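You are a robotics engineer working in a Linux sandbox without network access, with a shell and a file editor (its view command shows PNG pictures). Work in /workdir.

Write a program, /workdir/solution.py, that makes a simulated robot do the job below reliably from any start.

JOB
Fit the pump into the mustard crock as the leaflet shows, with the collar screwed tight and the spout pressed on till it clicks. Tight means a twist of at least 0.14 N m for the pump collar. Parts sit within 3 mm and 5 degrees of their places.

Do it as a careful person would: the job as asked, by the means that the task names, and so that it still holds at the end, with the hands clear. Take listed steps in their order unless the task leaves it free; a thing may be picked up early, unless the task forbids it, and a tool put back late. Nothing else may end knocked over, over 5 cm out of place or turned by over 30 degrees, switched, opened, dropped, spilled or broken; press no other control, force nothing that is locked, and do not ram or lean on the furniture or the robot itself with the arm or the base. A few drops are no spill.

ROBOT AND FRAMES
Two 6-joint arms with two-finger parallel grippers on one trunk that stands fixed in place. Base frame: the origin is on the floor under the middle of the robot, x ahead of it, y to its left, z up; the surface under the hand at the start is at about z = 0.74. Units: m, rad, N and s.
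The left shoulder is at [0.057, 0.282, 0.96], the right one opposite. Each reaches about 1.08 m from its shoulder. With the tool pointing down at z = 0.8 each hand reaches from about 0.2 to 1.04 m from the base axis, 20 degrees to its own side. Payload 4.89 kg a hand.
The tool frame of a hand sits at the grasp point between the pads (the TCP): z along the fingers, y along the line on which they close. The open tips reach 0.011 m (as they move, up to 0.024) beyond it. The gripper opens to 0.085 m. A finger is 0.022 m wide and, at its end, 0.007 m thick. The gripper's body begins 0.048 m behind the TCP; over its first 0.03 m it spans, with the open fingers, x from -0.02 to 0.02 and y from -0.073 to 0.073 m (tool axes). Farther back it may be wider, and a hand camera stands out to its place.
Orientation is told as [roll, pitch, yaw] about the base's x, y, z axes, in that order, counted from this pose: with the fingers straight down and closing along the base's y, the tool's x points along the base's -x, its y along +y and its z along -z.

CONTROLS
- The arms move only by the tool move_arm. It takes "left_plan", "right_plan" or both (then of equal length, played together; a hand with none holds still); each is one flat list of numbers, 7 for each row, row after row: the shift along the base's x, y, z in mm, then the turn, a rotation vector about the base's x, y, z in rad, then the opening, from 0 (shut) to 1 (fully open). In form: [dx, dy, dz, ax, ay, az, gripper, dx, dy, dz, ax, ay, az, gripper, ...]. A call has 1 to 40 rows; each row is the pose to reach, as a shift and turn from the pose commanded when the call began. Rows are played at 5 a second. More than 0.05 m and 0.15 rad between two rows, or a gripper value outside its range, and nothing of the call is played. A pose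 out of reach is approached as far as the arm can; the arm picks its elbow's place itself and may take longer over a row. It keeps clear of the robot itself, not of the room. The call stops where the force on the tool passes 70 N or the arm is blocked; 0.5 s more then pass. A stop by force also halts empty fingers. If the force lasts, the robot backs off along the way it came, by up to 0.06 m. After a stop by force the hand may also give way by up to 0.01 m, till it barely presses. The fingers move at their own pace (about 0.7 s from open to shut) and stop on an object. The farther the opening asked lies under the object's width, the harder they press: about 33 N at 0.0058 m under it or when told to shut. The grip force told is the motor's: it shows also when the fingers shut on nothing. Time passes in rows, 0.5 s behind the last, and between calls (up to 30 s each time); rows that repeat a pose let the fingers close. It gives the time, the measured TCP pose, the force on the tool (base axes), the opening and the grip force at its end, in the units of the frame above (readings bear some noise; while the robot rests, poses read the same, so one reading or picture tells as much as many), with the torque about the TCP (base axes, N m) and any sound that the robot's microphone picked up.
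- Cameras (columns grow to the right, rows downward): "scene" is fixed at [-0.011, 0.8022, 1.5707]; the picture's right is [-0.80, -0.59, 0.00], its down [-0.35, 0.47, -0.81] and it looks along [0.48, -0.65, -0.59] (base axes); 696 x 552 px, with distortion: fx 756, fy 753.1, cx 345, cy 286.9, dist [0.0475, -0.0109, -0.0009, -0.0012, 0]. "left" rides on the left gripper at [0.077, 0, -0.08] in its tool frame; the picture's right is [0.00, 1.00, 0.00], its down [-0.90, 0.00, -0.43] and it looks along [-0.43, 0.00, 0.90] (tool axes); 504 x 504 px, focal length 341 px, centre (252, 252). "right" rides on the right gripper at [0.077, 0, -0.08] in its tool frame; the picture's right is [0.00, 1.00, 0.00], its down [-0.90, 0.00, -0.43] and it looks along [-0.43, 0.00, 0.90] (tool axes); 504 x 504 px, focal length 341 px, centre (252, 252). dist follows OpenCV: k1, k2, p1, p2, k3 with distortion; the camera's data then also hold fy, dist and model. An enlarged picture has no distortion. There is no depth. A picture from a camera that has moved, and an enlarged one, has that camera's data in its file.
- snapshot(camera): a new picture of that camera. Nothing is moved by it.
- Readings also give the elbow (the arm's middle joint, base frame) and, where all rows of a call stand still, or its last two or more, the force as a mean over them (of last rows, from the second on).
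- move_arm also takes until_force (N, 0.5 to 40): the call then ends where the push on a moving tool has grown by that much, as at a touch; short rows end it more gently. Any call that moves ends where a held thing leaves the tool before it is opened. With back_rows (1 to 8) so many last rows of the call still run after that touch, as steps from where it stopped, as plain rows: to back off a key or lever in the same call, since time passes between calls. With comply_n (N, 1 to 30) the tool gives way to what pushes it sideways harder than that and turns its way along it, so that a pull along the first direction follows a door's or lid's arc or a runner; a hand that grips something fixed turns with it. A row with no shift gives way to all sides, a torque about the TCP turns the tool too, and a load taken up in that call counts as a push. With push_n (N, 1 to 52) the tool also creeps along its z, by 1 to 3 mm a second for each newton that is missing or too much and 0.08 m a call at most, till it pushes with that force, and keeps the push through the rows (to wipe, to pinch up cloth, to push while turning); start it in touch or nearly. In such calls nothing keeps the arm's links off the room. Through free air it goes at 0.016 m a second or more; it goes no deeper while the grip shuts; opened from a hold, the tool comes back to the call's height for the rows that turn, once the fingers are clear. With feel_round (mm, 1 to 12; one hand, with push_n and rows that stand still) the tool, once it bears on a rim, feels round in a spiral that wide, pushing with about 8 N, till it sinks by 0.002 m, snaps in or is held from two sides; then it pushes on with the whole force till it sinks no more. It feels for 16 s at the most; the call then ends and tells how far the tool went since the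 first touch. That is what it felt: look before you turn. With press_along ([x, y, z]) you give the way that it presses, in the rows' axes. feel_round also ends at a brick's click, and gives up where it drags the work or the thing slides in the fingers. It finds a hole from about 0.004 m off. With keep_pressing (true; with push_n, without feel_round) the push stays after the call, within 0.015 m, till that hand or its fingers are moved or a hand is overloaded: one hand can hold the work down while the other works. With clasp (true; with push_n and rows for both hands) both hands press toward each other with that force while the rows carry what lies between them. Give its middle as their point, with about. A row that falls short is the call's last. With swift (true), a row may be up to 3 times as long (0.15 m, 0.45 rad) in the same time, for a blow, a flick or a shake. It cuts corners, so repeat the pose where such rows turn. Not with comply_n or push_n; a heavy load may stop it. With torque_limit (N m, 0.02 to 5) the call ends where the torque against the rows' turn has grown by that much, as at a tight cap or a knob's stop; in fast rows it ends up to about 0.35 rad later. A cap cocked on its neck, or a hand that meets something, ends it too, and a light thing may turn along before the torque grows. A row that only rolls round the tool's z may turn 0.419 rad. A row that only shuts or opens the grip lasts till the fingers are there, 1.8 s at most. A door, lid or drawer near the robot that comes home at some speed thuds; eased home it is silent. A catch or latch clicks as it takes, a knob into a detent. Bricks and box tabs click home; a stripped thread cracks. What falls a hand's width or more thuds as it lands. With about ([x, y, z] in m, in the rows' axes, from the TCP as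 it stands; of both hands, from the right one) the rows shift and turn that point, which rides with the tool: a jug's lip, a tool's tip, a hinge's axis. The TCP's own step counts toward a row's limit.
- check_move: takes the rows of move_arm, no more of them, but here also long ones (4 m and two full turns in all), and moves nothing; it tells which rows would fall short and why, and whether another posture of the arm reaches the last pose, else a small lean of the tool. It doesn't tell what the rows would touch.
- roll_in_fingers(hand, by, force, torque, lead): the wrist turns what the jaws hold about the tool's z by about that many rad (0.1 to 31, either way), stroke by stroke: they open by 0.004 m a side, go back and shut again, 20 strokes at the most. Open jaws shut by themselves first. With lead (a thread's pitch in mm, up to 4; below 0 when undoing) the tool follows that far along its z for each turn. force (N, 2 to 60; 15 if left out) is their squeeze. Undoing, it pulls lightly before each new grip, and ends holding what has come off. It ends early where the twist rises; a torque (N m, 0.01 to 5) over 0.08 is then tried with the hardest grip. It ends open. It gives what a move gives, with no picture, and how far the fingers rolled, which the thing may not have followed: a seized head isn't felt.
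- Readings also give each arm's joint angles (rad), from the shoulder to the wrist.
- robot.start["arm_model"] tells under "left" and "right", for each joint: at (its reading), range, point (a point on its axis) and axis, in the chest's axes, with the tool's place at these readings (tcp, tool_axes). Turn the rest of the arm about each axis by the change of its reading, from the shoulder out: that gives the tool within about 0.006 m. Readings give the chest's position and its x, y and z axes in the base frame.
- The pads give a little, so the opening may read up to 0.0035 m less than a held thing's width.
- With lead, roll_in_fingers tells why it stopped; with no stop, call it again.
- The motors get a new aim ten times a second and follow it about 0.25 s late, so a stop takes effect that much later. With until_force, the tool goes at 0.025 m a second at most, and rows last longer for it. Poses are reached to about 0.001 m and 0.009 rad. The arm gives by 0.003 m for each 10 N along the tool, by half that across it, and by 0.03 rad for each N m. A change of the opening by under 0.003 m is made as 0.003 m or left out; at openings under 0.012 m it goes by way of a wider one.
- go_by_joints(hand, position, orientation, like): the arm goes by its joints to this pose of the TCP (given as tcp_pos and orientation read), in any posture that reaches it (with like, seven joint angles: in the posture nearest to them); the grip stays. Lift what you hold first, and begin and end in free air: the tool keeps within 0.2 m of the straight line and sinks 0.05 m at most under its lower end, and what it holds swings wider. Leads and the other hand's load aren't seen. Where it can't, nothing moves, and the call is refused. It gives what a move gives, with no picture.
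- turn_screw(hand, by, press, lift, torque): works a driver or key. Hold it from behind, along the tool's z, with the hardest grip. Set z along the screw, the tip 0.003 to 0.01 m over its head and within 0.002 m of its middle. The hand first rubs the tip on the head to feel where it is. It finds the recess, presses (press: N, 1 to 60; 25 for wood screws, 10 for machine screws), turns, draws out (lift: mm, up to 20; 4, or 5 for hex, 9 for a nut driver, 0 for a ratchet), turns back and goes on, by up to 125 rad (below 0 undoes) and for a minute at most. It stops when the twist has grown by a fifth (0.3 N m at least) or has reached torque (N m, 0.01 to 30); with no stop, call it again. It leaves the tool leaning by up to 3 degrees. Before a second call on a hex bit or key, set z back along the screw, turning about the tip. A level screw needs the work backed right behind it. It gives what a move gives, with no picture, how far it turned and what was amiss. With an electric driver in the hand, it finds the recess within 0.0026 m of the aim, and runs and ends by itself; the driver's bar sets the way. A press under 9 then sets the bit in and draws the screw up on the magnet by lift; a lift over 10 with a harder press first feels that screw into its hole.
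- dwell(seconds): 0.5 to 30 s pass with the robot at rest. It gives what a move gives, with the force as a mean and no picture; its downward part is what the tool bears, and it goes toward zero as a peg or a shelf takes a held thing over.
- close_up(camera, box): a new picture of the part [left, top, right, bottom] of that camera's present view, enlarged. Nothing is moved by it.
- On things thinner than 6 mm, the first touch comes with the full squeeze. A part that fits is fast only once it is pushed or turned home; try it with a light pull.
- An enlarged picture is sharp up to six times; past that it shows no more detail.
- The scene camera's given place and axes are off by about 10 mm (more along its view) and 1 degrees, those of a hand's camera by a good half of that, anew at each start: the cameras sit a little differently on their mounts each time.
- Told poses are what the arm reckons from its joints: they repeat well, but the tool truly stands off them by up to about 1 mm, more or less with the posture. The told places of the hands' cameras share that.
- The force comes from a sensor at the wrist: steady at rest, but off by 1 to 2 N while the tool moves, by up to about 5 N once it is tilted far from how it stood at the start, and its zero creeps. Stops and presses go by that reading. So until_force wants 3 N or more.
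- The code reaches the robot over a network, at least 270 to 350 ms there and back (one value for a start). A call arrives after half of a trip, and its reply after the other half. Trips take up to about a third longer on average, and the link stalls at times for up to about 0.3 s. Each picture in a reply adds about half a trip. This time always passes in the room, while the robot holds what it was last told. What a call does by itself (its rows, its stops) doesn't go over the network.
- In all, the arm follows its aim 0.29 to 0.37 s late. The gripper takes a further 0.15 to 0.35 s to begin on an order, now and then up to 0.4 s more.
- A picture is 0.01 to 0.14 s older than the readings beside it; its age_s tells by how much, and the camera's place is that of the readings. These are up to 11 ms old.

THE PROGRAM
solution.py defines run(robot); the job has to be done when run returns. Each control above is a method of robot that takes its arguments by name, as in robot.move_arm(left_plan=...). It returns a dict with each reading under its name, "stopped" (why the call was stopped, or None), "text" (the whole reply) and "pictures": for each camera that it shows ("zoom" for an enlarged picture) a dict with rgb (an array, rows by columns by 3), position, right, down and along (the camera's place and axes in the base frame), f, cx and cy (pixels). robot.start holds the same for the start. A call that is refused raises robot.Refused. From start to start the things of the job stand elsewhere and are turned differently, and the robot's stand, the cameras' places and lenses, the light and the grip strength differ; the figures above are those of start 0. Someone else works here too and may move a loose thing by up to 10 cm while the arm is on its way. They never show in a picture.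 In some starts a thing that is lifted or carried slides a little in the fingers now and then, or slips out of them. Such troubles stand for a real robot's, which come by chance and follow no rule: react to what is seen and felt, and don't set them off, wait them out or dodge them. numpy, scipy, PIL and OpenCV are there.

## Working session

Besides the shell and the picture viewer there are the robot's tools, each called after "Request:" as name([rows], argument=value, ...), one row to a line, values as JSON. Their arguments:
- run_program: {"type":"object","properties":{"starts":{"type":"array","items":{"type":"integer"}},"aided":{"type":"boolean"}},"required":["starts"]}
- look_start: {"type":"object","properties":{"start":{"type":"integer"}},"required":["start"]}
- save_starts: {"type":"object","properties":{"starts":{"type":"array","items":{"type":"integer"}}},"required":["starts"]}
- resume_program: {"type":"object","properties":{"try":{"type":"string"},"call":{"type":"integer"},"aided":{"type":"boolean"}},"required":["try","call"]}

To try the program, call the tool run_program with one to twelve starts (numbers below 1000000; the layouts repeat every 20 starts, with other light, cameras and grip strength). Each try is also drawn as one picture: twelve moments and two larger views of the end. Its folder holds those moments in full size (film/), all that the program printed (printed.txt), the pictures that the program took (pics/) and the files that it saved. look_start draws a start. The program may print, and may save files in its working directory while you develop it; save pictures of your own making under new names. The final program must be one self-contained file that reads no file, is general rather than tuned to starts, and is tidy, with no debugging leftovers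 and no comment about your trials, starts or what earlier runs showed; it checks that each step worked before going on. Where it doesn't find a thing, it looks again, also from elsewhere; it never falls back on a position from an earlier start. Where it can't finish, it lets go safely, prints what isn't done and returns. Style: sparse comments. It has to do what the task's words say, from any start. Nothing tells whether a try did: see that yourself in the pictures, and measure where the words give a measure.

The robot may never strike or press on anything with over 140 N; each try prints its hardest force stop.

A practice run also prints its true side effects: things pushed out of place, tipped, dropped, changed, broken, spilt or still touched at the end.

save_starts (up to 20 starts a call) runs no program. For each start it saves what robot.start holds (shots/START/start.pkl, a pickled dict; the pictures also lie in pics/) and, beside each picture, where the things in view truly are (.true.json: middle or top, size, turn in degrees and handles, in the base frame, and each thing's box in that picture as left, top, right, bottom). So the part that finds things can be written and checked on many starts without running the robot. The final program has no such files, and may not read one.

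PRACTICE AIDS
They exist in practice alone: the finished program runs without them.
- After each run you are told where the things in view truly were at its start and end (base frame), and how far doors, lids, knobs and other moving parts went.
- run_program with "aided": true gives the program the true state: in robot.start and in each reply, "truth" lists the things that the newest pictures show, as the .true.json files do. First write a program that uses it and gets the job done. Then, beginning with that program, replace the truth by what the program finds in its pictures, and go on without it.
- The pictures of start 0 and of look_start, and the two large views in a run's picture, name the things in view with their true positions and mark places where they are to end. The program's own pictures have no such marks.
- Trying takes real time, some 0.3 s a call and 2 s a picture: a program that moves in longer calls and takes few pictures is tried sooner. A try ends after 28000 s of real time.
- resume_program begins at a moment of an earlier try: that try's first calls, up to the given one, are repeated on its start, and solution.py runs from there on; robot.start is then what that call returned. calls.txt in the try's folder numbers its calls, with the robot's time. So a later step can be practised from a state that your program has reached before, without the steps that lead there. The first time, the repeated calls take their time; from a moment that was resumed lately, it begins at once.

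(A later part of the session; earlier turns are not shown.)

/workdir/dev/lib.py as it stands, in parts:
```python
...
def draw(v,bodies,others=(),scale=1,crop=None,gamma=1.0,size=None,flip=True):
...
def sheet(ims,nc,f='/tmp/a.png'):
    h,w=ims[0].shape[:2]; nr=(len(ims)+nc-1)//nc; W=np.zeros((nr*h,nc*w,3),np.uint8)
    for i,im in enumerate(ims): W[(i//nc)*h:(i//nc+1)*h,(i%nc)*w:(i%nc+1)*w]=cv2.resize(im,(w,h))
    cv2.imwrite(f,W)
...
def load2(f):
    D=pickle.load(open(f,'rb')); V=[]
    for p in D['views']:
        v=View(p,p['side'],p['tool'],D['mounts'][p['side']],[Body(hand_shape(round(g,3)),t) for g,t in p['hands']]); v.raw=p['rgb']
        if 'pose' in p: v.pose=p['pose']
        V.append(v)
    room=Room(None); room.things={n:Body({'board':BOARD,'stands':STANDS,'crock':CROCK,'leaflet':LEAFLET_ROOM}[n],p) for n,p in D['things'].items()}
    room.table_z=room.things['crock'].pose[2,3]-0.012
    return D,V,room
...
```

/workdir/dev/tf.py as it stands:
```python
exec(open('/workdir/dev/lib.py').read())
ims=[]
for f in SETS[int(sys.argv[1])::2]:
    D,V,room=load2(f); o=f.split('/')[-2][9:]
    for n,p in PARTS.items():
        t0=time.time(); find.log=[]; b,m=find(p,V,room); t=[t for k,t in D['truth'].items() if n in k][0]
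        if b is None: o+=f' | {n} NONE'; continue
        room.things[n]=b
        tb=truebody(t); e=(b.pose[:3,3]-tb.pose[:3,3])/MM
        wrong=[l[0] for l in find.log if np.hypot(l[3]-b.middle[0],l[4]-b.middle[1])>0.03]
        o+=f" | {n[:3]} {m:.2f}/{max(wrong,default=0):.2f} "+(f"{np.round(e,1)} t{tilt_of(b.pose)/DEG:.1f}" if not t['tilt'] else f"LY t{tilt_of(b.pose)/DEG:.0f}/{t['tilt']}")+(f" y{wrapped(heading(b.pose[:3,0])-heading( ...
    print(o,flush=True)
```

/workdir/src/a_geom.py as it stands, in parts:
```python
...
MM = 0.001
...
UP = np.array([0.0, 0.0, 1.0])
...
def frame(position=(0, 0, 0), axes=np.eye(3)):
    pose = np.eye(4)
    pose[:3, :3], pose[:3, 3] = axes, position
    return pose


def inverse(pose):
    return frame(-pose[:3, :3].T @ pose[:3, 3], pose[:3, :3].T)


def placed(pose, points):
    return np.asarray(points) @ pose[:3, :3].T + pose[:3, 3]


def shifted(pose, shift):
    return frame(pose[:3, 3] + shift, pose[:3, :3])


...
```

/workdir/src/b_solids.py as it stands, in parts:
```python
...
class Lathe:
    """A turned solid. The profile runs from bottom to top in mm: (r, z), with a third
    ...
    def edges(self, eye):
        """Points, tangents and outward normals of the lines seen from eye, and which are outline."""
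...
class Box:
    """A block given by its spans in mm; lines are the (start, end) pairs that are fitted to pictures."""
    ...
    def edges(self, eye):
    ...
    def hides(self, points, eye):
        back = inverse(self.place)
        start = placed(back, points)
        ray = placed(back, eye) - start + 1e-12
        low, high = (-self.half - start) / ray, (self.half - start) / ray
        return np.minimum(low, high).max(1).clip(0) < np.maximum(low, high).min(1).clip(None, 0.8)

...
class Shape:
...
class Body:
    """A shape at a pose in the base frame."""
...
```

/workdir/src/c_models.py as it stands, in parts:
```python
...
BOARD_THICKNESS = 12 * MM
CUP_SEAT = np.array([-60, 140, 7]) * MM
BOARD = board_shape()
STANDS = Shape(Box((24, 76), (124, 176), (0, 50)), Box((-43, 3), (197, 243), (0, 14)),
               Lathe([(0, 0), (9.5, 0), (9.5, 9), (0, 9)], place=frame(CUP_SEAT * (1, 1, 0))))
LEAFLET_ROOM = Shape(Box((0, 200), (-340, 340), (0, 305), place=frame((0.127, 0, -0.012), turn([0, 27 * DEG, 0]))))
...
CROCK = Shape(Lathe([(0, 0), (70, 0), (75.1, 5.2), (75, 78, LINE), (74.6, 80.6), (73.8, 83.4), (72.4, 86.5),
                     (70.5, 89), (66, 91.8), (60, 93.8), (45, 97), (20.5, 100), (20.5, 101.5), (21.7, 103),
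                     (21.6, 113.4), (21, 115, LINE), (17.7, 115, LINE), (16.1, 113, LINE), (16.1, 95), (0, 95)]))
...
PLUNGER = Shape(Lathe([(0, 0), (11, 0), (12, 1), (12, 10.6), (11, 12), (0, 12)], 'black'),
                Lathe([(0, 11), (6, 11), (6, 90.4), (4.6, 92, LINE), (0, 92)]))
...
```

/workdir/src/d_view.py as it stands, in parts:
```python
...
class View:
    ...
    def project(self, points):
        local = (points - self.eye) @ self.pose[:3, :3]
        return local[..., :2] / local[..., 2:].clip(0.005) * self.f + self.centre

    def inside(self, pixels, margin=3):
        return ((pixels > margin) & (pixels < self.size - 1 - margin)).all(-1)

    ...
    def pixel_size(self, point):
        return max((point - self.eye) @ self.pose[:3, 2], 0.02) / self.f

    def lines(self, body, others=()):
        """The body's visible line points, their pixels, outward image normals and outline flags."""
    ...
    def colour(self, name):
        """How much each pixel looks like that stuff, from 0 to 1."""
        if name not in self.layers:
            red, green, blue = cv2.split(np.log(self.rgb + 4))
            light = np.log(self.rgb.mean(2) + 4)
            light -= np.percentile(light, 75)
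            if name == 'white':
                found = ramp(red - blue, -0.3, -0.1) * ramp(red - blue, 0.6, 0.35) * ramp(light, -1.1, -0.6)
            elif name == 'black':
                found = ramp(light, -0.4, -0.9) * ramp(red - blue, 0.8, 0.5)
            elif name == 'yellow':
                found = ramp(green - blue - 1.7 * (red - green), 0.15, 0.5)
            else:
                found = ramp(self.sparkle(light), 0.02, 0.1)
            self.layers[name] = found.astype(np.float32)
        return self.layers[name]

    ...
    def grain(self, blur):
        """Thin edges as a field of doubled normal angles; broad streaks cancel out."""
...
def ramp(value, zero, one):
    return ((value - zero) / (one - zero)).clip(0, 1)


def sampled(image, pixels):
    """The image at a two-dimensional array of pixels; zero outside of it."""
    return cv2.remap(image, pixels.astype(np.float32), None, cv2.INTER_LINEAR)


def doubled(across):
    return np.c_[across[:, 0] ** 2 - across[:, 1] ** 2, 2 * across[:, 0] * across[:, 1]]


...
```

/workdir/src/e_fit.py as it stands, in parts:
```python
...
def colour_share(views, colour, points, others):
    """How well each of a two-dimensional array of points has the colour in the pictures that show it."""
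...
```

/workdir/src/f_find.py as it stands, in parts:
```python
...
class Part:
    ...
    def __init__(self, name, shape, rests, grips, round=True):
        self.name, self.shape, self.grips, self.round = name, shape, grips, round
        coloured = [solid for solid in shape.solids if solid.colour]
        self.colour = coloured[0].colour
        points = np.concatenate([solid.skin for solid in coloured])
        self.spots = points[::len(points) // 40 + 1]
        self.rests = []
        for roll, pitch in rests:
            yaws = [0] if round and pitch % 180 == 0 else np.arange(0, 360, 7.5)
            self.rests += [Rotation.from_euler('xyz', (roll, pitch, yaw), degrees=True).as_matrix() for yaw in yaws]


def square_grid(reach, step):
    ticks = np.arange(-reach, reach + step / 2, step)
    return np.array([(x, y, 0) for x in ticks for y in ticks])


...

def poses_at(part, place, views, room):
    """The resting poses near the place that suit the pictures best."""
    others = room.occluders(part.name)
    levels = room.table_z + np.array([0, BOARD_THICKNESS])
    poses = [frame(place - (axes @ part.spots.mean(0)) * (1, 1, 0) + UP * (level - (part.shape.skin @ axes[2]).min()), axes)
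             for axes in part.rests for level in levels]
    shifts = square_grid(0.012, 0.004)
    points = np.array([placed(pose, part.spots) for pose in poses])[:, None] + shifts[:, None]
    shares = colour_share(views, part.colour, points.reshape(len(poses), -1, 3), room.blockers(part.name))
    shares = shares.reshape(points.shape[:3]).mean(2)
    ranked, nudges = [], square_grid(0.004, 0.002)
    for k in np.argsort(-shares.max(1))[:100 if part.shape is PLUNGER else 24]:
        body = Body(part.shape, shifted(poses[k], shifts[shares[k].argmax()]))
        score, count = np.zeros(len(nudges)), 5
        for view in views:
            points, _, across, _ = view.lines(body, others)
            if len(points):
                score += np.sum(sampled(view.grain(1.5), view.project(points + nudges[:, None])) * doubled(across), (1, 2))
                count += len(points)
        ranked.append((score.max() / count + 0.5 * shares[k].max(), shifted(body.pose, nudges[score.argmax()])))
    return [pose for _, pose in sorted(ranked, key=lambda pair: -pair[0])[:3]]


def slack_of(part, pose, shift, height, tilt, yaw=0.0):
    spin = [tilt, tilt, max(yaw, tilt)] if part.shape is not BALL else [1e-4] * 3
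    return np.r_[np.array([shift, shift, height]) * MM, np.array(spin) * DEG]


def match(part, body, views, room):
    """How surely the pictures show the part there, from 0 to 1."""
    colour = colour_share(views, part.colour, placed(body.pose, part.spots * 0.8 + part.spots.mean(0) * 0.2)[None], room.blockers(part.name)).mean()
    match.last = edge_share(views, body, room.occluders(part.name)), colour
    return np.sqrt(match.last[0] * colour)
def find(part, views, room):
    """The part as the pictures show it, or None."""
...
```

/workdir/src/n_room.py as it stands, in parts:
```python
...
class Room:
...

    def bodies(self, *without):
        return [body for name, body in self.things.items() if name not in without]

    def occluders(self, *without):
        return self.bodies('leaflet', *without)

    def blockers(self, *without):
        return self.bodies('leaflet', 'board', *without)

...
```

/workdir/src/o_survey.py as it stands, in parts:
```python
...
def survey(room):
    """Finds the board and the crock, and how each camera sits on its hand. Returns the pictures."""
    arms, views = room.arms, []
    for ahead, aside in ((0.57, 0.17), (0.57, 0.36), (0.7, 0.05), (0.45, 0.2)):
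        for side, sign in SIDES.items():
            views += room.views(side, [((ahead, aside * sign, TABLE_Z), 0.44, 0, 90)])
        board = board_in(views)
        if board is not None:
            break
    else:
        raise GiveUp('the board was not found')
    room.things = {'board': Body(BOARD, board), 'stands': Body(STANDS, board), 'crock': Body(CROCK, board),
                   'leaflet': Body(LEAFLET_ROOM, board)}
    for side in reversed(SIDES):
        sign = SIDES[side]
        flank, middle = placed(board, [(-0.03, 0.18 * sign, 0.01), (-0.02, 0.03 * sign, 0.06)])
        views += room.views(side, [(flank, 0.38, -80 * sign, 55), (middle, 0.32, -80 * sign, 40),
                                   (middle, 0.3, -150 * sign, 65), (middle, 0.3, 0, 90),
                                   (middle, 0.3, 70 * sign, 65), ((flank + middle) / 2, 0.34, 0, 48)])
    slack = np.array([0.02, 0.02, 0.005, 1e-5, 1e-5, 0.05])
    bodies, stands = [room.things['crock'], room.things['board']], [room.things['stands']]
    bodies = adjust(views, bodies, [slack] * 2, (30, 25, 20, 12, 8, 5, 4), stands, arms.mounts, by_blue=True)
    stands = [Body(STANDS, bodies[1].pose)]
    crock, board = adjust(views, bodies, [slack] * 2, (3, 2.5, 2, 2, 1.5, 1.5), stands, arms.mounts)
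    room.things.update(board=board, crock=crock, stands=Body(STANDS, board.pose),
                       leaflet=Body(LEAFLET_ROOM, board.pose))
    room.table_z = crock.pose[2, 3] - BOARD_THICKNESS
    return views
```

View /tmp/a.png

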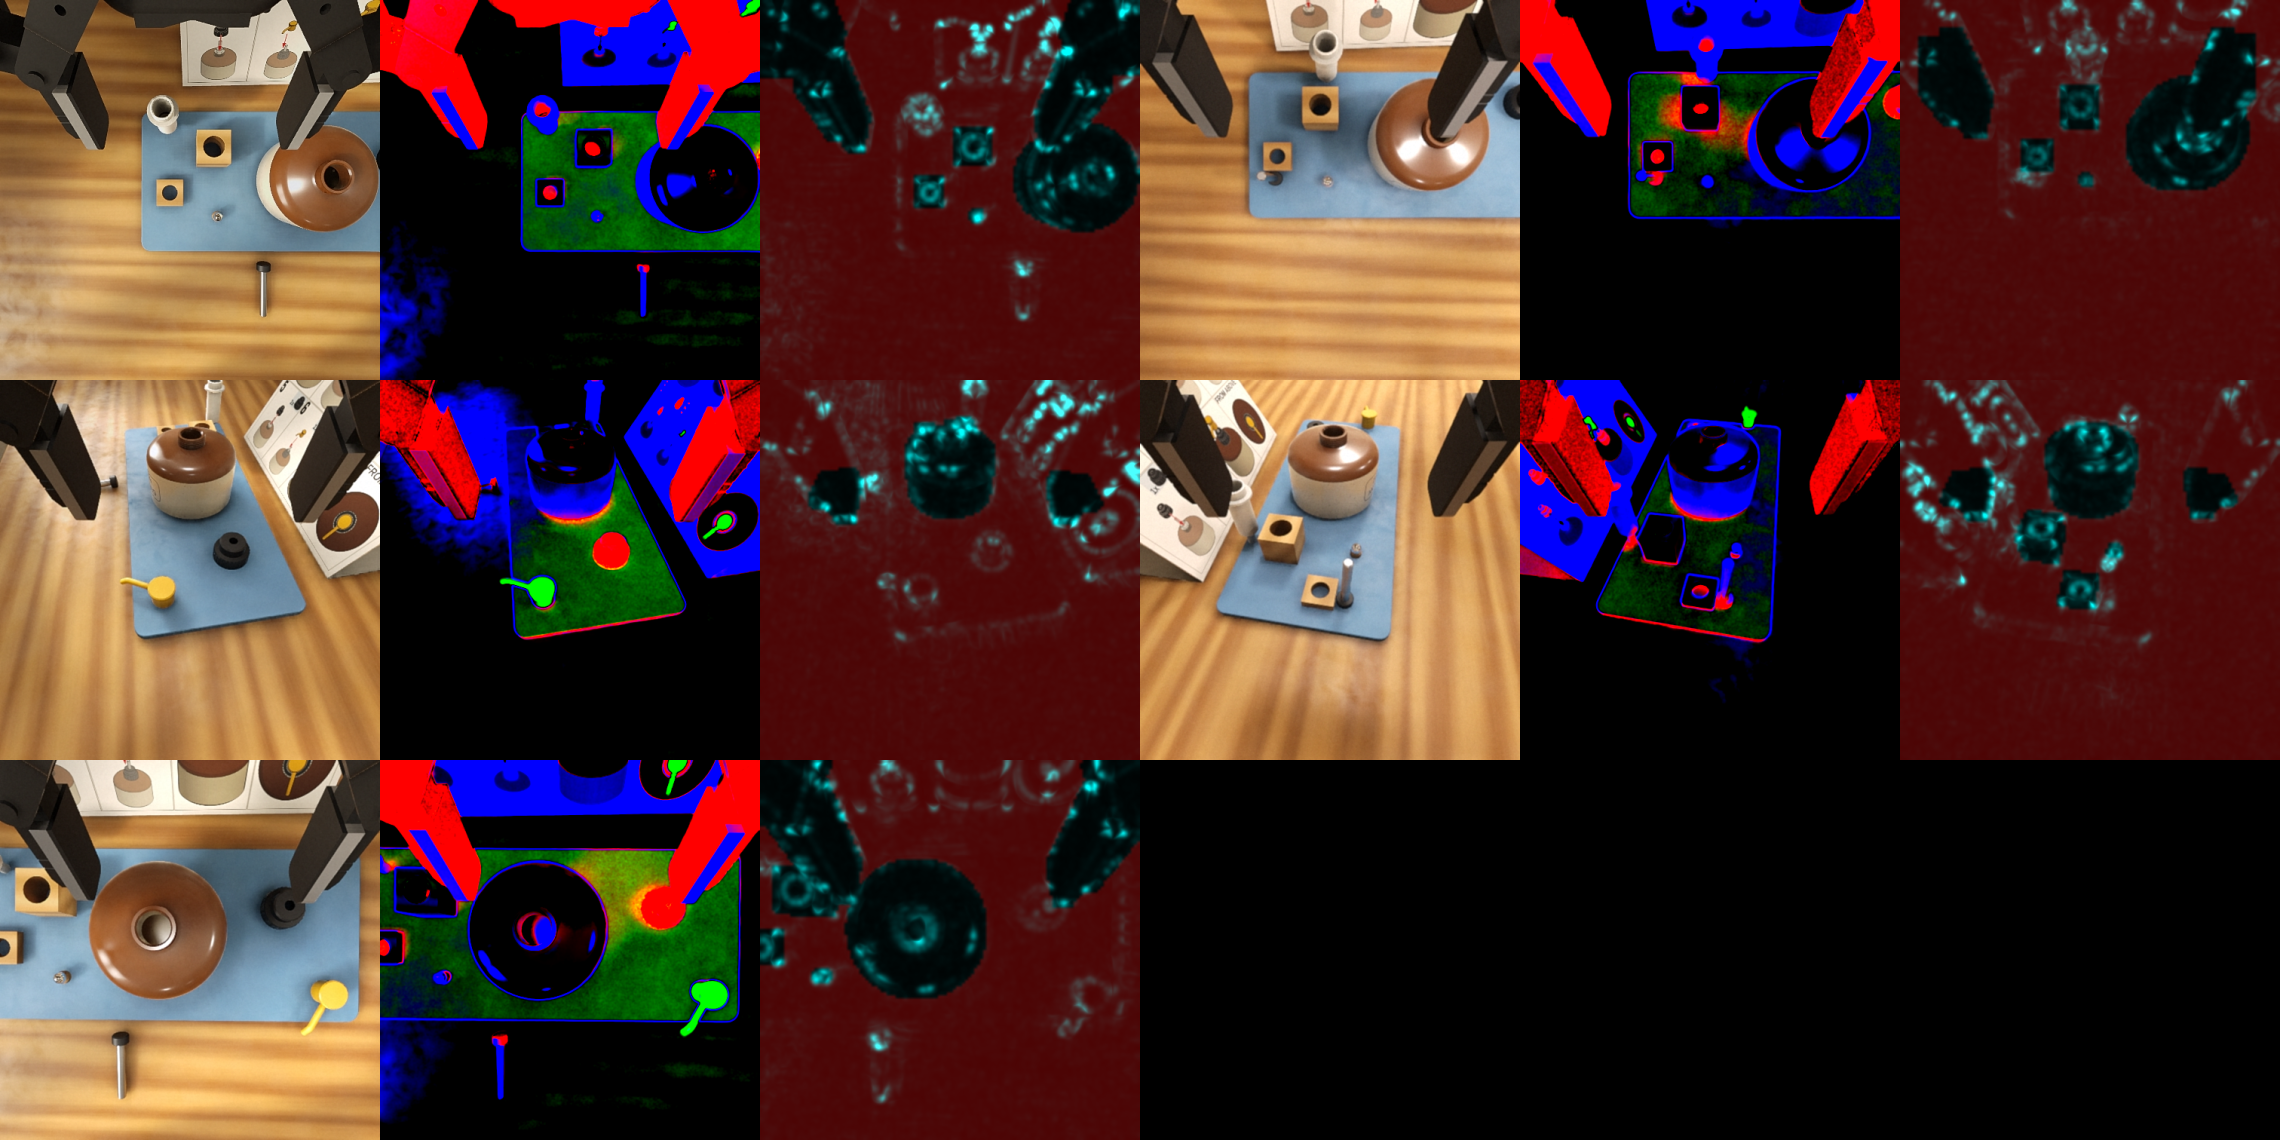

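```bash
cd /workdir && python3 - <<'E'
s=open('src/b_solids.py').read()
s=s.replace("        return np.minimum(low, high).max(1).clip(0) < np.maximum(low, high).min(1).clip(None, 0.8)",
"        before_lens = 1 - 0.025 / np.linalg.norm(ray, axis=1)\n        return np.minimum(low, high).max(1).clip(0) < np.minimum(np.maximum(low, high).min(1), before_lens)")
open('src/b_solids.py','w').write(s)
s=open('src/d_view.py').read()
s=s.replace("ramp(light, -0.4, -0.9) * ramp(red - blue, 0.8, 0.5)","ramp(light, -0.4, -0.9) * ramp(red - blue, 0.8, 0.5) * ramp(red - blue, -0.55, -0.3)")
s=s.replace("ramp(green - blue - 1.7 * (red - green), 0.15, 0.5)","ramp(green - blue - 1.7 * (red - green), 0.15, 0.5) * ramp(red - blue, 0.2, 0.5)")
s=s.replace("0.02, 0.1)","0.012, 0.05)")
open('src/d_view.py','w').write(s)
s=open('src/c_models.py').read()
s=s.replace('''Box((-43, 3), (197, 243), (0, 14)),
               Lathe([(0, 0), (9.5, 0), (9.5, 9), (0, 9)], place=frame(CUP_SEAT * (1, 1, 0))))''','''Box((-43, 3), (197, 243), (0, 14)))
CUP = Shape(Lathe([(0, 0), (9.5, 0), (9.5, 9), (0, 9)], place=frame(CUP_SEAT * (1, 1, 0))))''')
open('src/c_models.py','w').write(s)
s=open('src/n_room.py').read()
s=s.replace("self.bodies('leaflet', 'board', *without)","self.bodies('leaflet', 'board', 'cup', *without)")
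s=s.replace('''    def bodies(self''','''    def set_board(self, pose):
        for name, shape in (('board', BOARD), ('stands', STANDS), ('cup', CUP), ('leaflet', LEAFLET_ROOM)):
            self.things[name] = Body(shape, pose)

    def level_at(self, point):
        """The height of what a thing would stand on there."""
        x, y, _ = placed(inverse(self.things['board'].pose), point)
        if np.hypot(x - CUP_SEAT[0], y - CUP_SEAT[1]) < 6 * MM:
            return self.table_z + BOARD_THICKNESS + CUP_SEAT[2]
        return self.table_z + BOARD_THICKNESS * (abs(x) < 0.12 and abs(y) < 0.27)

    def bodies(self''')
open('src/n_room.py','w').write(s)
s=open('src/o_survey.py').read()
s=s.replace('''    room.things = {'board': Body(BOARD, board), 'stands': Body(STANDS, board), 'crock': Body(CROCK, board),
                   'leaflet': Body(LEAFLET_ROOM, board)}
''','''    room.set_board(board)
    room.things['crock'] = Body(CROCK, board)
''').replace('''    room.things.update(board=board, crock=crock, stands=Body(STANDS, board.pose),
                       leaflet=Body(LEAFLET_ROOM, board.pose))
''','''    room.set_board(board.pose)
    room.things['crock'] = crock
''')
open('src/o_survey.py','w').write(s)
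s=open('dev/lib.py').read()
s=s.replace("room.things={n:Body({'board':BOARD,'stands':STANDS,'crock':CROCK,'leaflet':LEAFLET_ROOM}[n],p) for n,p in D['things'].items()}","room.set_board(D['things']['board']); room.things['crock']=Body(CROCK,D['things']['crock'])")
open('dev/lib.py','w').write(s)
s=open('src/f_find.py').read()
i=s.index("def poses_at"); j=s.index("def slack_of")
s=s[:i]+'''def poses_at(part, place, views, room):
    """The resting poses near the place that suit the pictures best."""
    others = room.occluders(part.name)
    shifts, nudges, ranked = square_grid(0.012, 0.004), square_grid(0.004, 0.002), []
    levels = {room.level_at(place + shift) for shift in square_grid(0.02, 0.02)}
    for rest, level in itertools.product(part.rests, levels):
        poses = [frame(place - (axes @ part.spots.mean(0)) * (1, 1, 0)
                       + UP * (level - (part.shape.skin @ axes[2]).min()), axes) for axes in rest]
        points = np.array([placed(pose, part.spots) for pose in poses])[:, None] + shifts[:, None]
        shares = colour_share(views, part.colour, points.reshape(len(poses), -1, 3), room.blockers(part.name))
        shares = shares.reshape(points.shape[:3]).mean(2)
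        scored = []
        for k in np.argsort(-shares.max(1))[:None if part.shape is PLUNGER else 4]:
            body = Body(part.shape, shifted(poses[k], shifts[shares[k].argmax()]))
            score = grain_score(views, body, nudges, others)
            scored.append((score.max() + 0.3 * shares[k].max(), shifted(body.pose, nudges[score.argmax()])))
        ranked.append(max(scored, key=lambda pair: pair[0]))
    return [pose for _, pose in sorted(ranked, key=lambda pair: -pair[0])[:4]]


def grain_score(views, body, shifts, others):
    """For each shift of the body, how well its lines run along edges."""
    score, count = np.zeros(len(shifts)), 5
    for view in views:
        points, _, across, _ = view.lines(body, others)
        if len(points):
            score += np.sum(sampled(view.grain(1.5), view.project(points + shifts[:, None])) * doubled(across), (1, 2))
            count += len(points)
    return score / count


'''+s[j:]
s=s.replace("self.rests += [Rotation.from_euler('xyz', (roll, pitch, yaw), degrees=True).as_matrix() for yaw in yaws]","self.rests.append(Rotation.from_euler('xyz', [(roll, pitch, yaw) for yaw in yaws], True).as_matrix())")
open('src/f_find.py','w').write(s)
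s=open('dev/tf.py').read()
s=s.replace("room.things[n]=b\n","room.things[n]=b\n        if n in sys.argv[2:]: print(find.log); ims+=[draw(v,[b],room.occluders(n),size=240,crop=b.shape.radius*1.2,gamma=0.7) for v in sorted([v for v in V if v.inside(v.project(b.middle),10)],key=lambda v:v.pixel_size(b.middle))[:4]]\n")
s+="if ims: sheet(ims,8,'/tmp/a%s.png'%sys.argv[1])\n"
open('dev/tf.py','w').write(s)
E
export OMP_NUM_THREADS=1 OPENBLAS_NUM_THREADS=1; python3 dev/tf.py 0 > /tmp/o0 2>&1 & python3 dev/tf.py 1; wait; cat /tmp/o0
```

```text
3 | bar 0.85/0.00 [-0.3  0.6  0.7] t0.2 2s | spo 0.89/0.00 [-0.9 -0.   1.2] t0.7 y-0.3 2s | col 0.90/0.00 [ 0.2 -0.2 -0.2] t0.2 1s | plu 0.81/0.68 [-0.4  0.6 -0. ] t0.2 2s | bal 0.82/0.00 [-0.4 -0.5 -5.1] t0.0 0s
11 | bar 0.86/0.00 [-0.3  1.2 -0.1] t0.3 2s | spo 0.91/0.00 LY t86/86 2s | col 0.87/0.00 [ 0.4 -0.  -0.6] t0.5 1s | plu 0.80/0.00 [-0.5  0.8 -0.2] t0.0 1s | bal 0.86/0.00 [-0.8  0.3 -1.8] t0.0 0s
14 | bar 0.89/0.00 [-0.4  0.6 -0.6] t0.1 2s | spo 0.88/0.00 [-0.2 -0.6  1.6] t0.3 y-0.1 2s | col 0.81/0.00 [ 0.2 -0.7 -0.4] t0.3 1s | plu 0.82/0.00 [-0.3 -0.4  0.2] t0.3 2s | bal 0.83/0.00 [-0.8  0.9 -7.3] t0.0 0s
17 | bar 0.88/0.00 [ 0.3 -0.   1.5] t0.1 1s | spo 0.84/0.00 LY t87/86 2s | col 0.84/0.00 [-0.1 -1.   0.4] t0.2 1s | plu 0.76/0.65 [-0.1  0.   0.7] t0.1 2s | bal 0.83/0.00 [-0.5 -1.5 -4.3] t0.0 0s
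2 | bar 0.85/0.55 [0.1 0.5 0.4] t0.1 3s | spo 0.88/0.00 [-0.7  0.   1.6] t0.5 y0.2 2s | col 0.84/0.00 [-0.1 -0.8  0.3] t0.2 1s | plu 0.84/0.00 [-0.4  0.6  0.3] t0.0 2s | bal 0.84/0.00 [-0.6 -0.3 -1.9] t0.0 0s
7 | bar 0.88/0.00 [-0.2  1.7  0.2] t0.1 3s | spo 0.89/0.00 [-0.6  1.3  0.5] t0.7 y-0.2 4s | col 0.88/0.00 [ 0.3  1.  -0.6] t0.3 1s | plu 0.72/0.38 LY t94/94 5s | bal 0.87/0.00 [-0.4  1.4 -1.3] t0.0 0s
1 | bar 0.84/0.00 [0.1 0.9 0.8] t0.1 2s | spo 0.89/0.00 [-0.5 -0.4  2.2] t0.1 y0.1 2s | col 0.85/0.00 [-0.3 -0.4  0.1] t0.5 1s | plu 0.73/0.38 LY t94/94 2s | bal 0.75/0.32 [-0.7 -0.8 -3.9] t0.0 1s
10 | bar 0.87/0.00 [0.2 0.4 0.9] t0.1 2s | spo 0.90/0.00 [-0.4  0.4  2. ] t0.3 y0.4 2s | col 0.87/0.00 [ 0.3 -0.4  0.1] t0.4 1s | plu 0.83/0.72 [-0.2  0.4  0.6] t0.1 2s | bal 0.85/0.00 [-0.3 -0.1 -6.6] t0.0 0s
13 | bar 0.85/0.00 [0.  0.9 1. ] t0.1 2s | spo 0.89/0.00 [-0.9  0.4  1.5] t0.6 y-0.3 2s | col 0.87/0.00 [-0.1 -0.1 -0.1] t0.2 1s | plu 0.82/0.63 [0.1 1.1 0.2] t0.1 2s | bal 0.79/0.00 [ 0.1 -0.5 -5. ] t0.0 0s
15 | bar 0.82/0.00 [ 0.4 -0.2 -0. ] t0.1 2s | spo 0.86/0.00 [-0.7 -1.6  0.9] t0.9 y0.1 2s | col 0.79/0.00 [-0.4 -1.4 -0.8] t0.7 1s | plu 0.83/0.00 [-0.   0.4 -0.2] t0.1 1s | bal 0.73/0.35 [-0.7 -0.5 -2.2] t0.0 1s
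18 | bar 0.89/0.00 [0.3 0.2 0.4] t0.1 2s | spo 0.88/0.00 [-0.2 -0.3  0.8] t0.2 y-0.3 2s | col 0.82/0.00 [-0.2 -0.8 -0.4] t0.2 1s | plu 0.77/0.00 [ 0.1  0.1 -0.2] t0.1 2s | bal 0.84/0.00 [-0.   0.2 -2.8] t0.0 0s
5 | bar 0.83/0.50 [-0.7  0.7  0.6] t0.0 3s | spo 0.89/0.00 [-0.7  0.4  1.9] t0.4 y0.0 2s | col 0.84/0.00 [ 0.1 -0.1 -0.3] t0.3 1s | plu 0.60/0.37 LY t93/94 5s | bal 0.73/0.42 [-0.9 -0.9 -4.9] t0.0 1s
```

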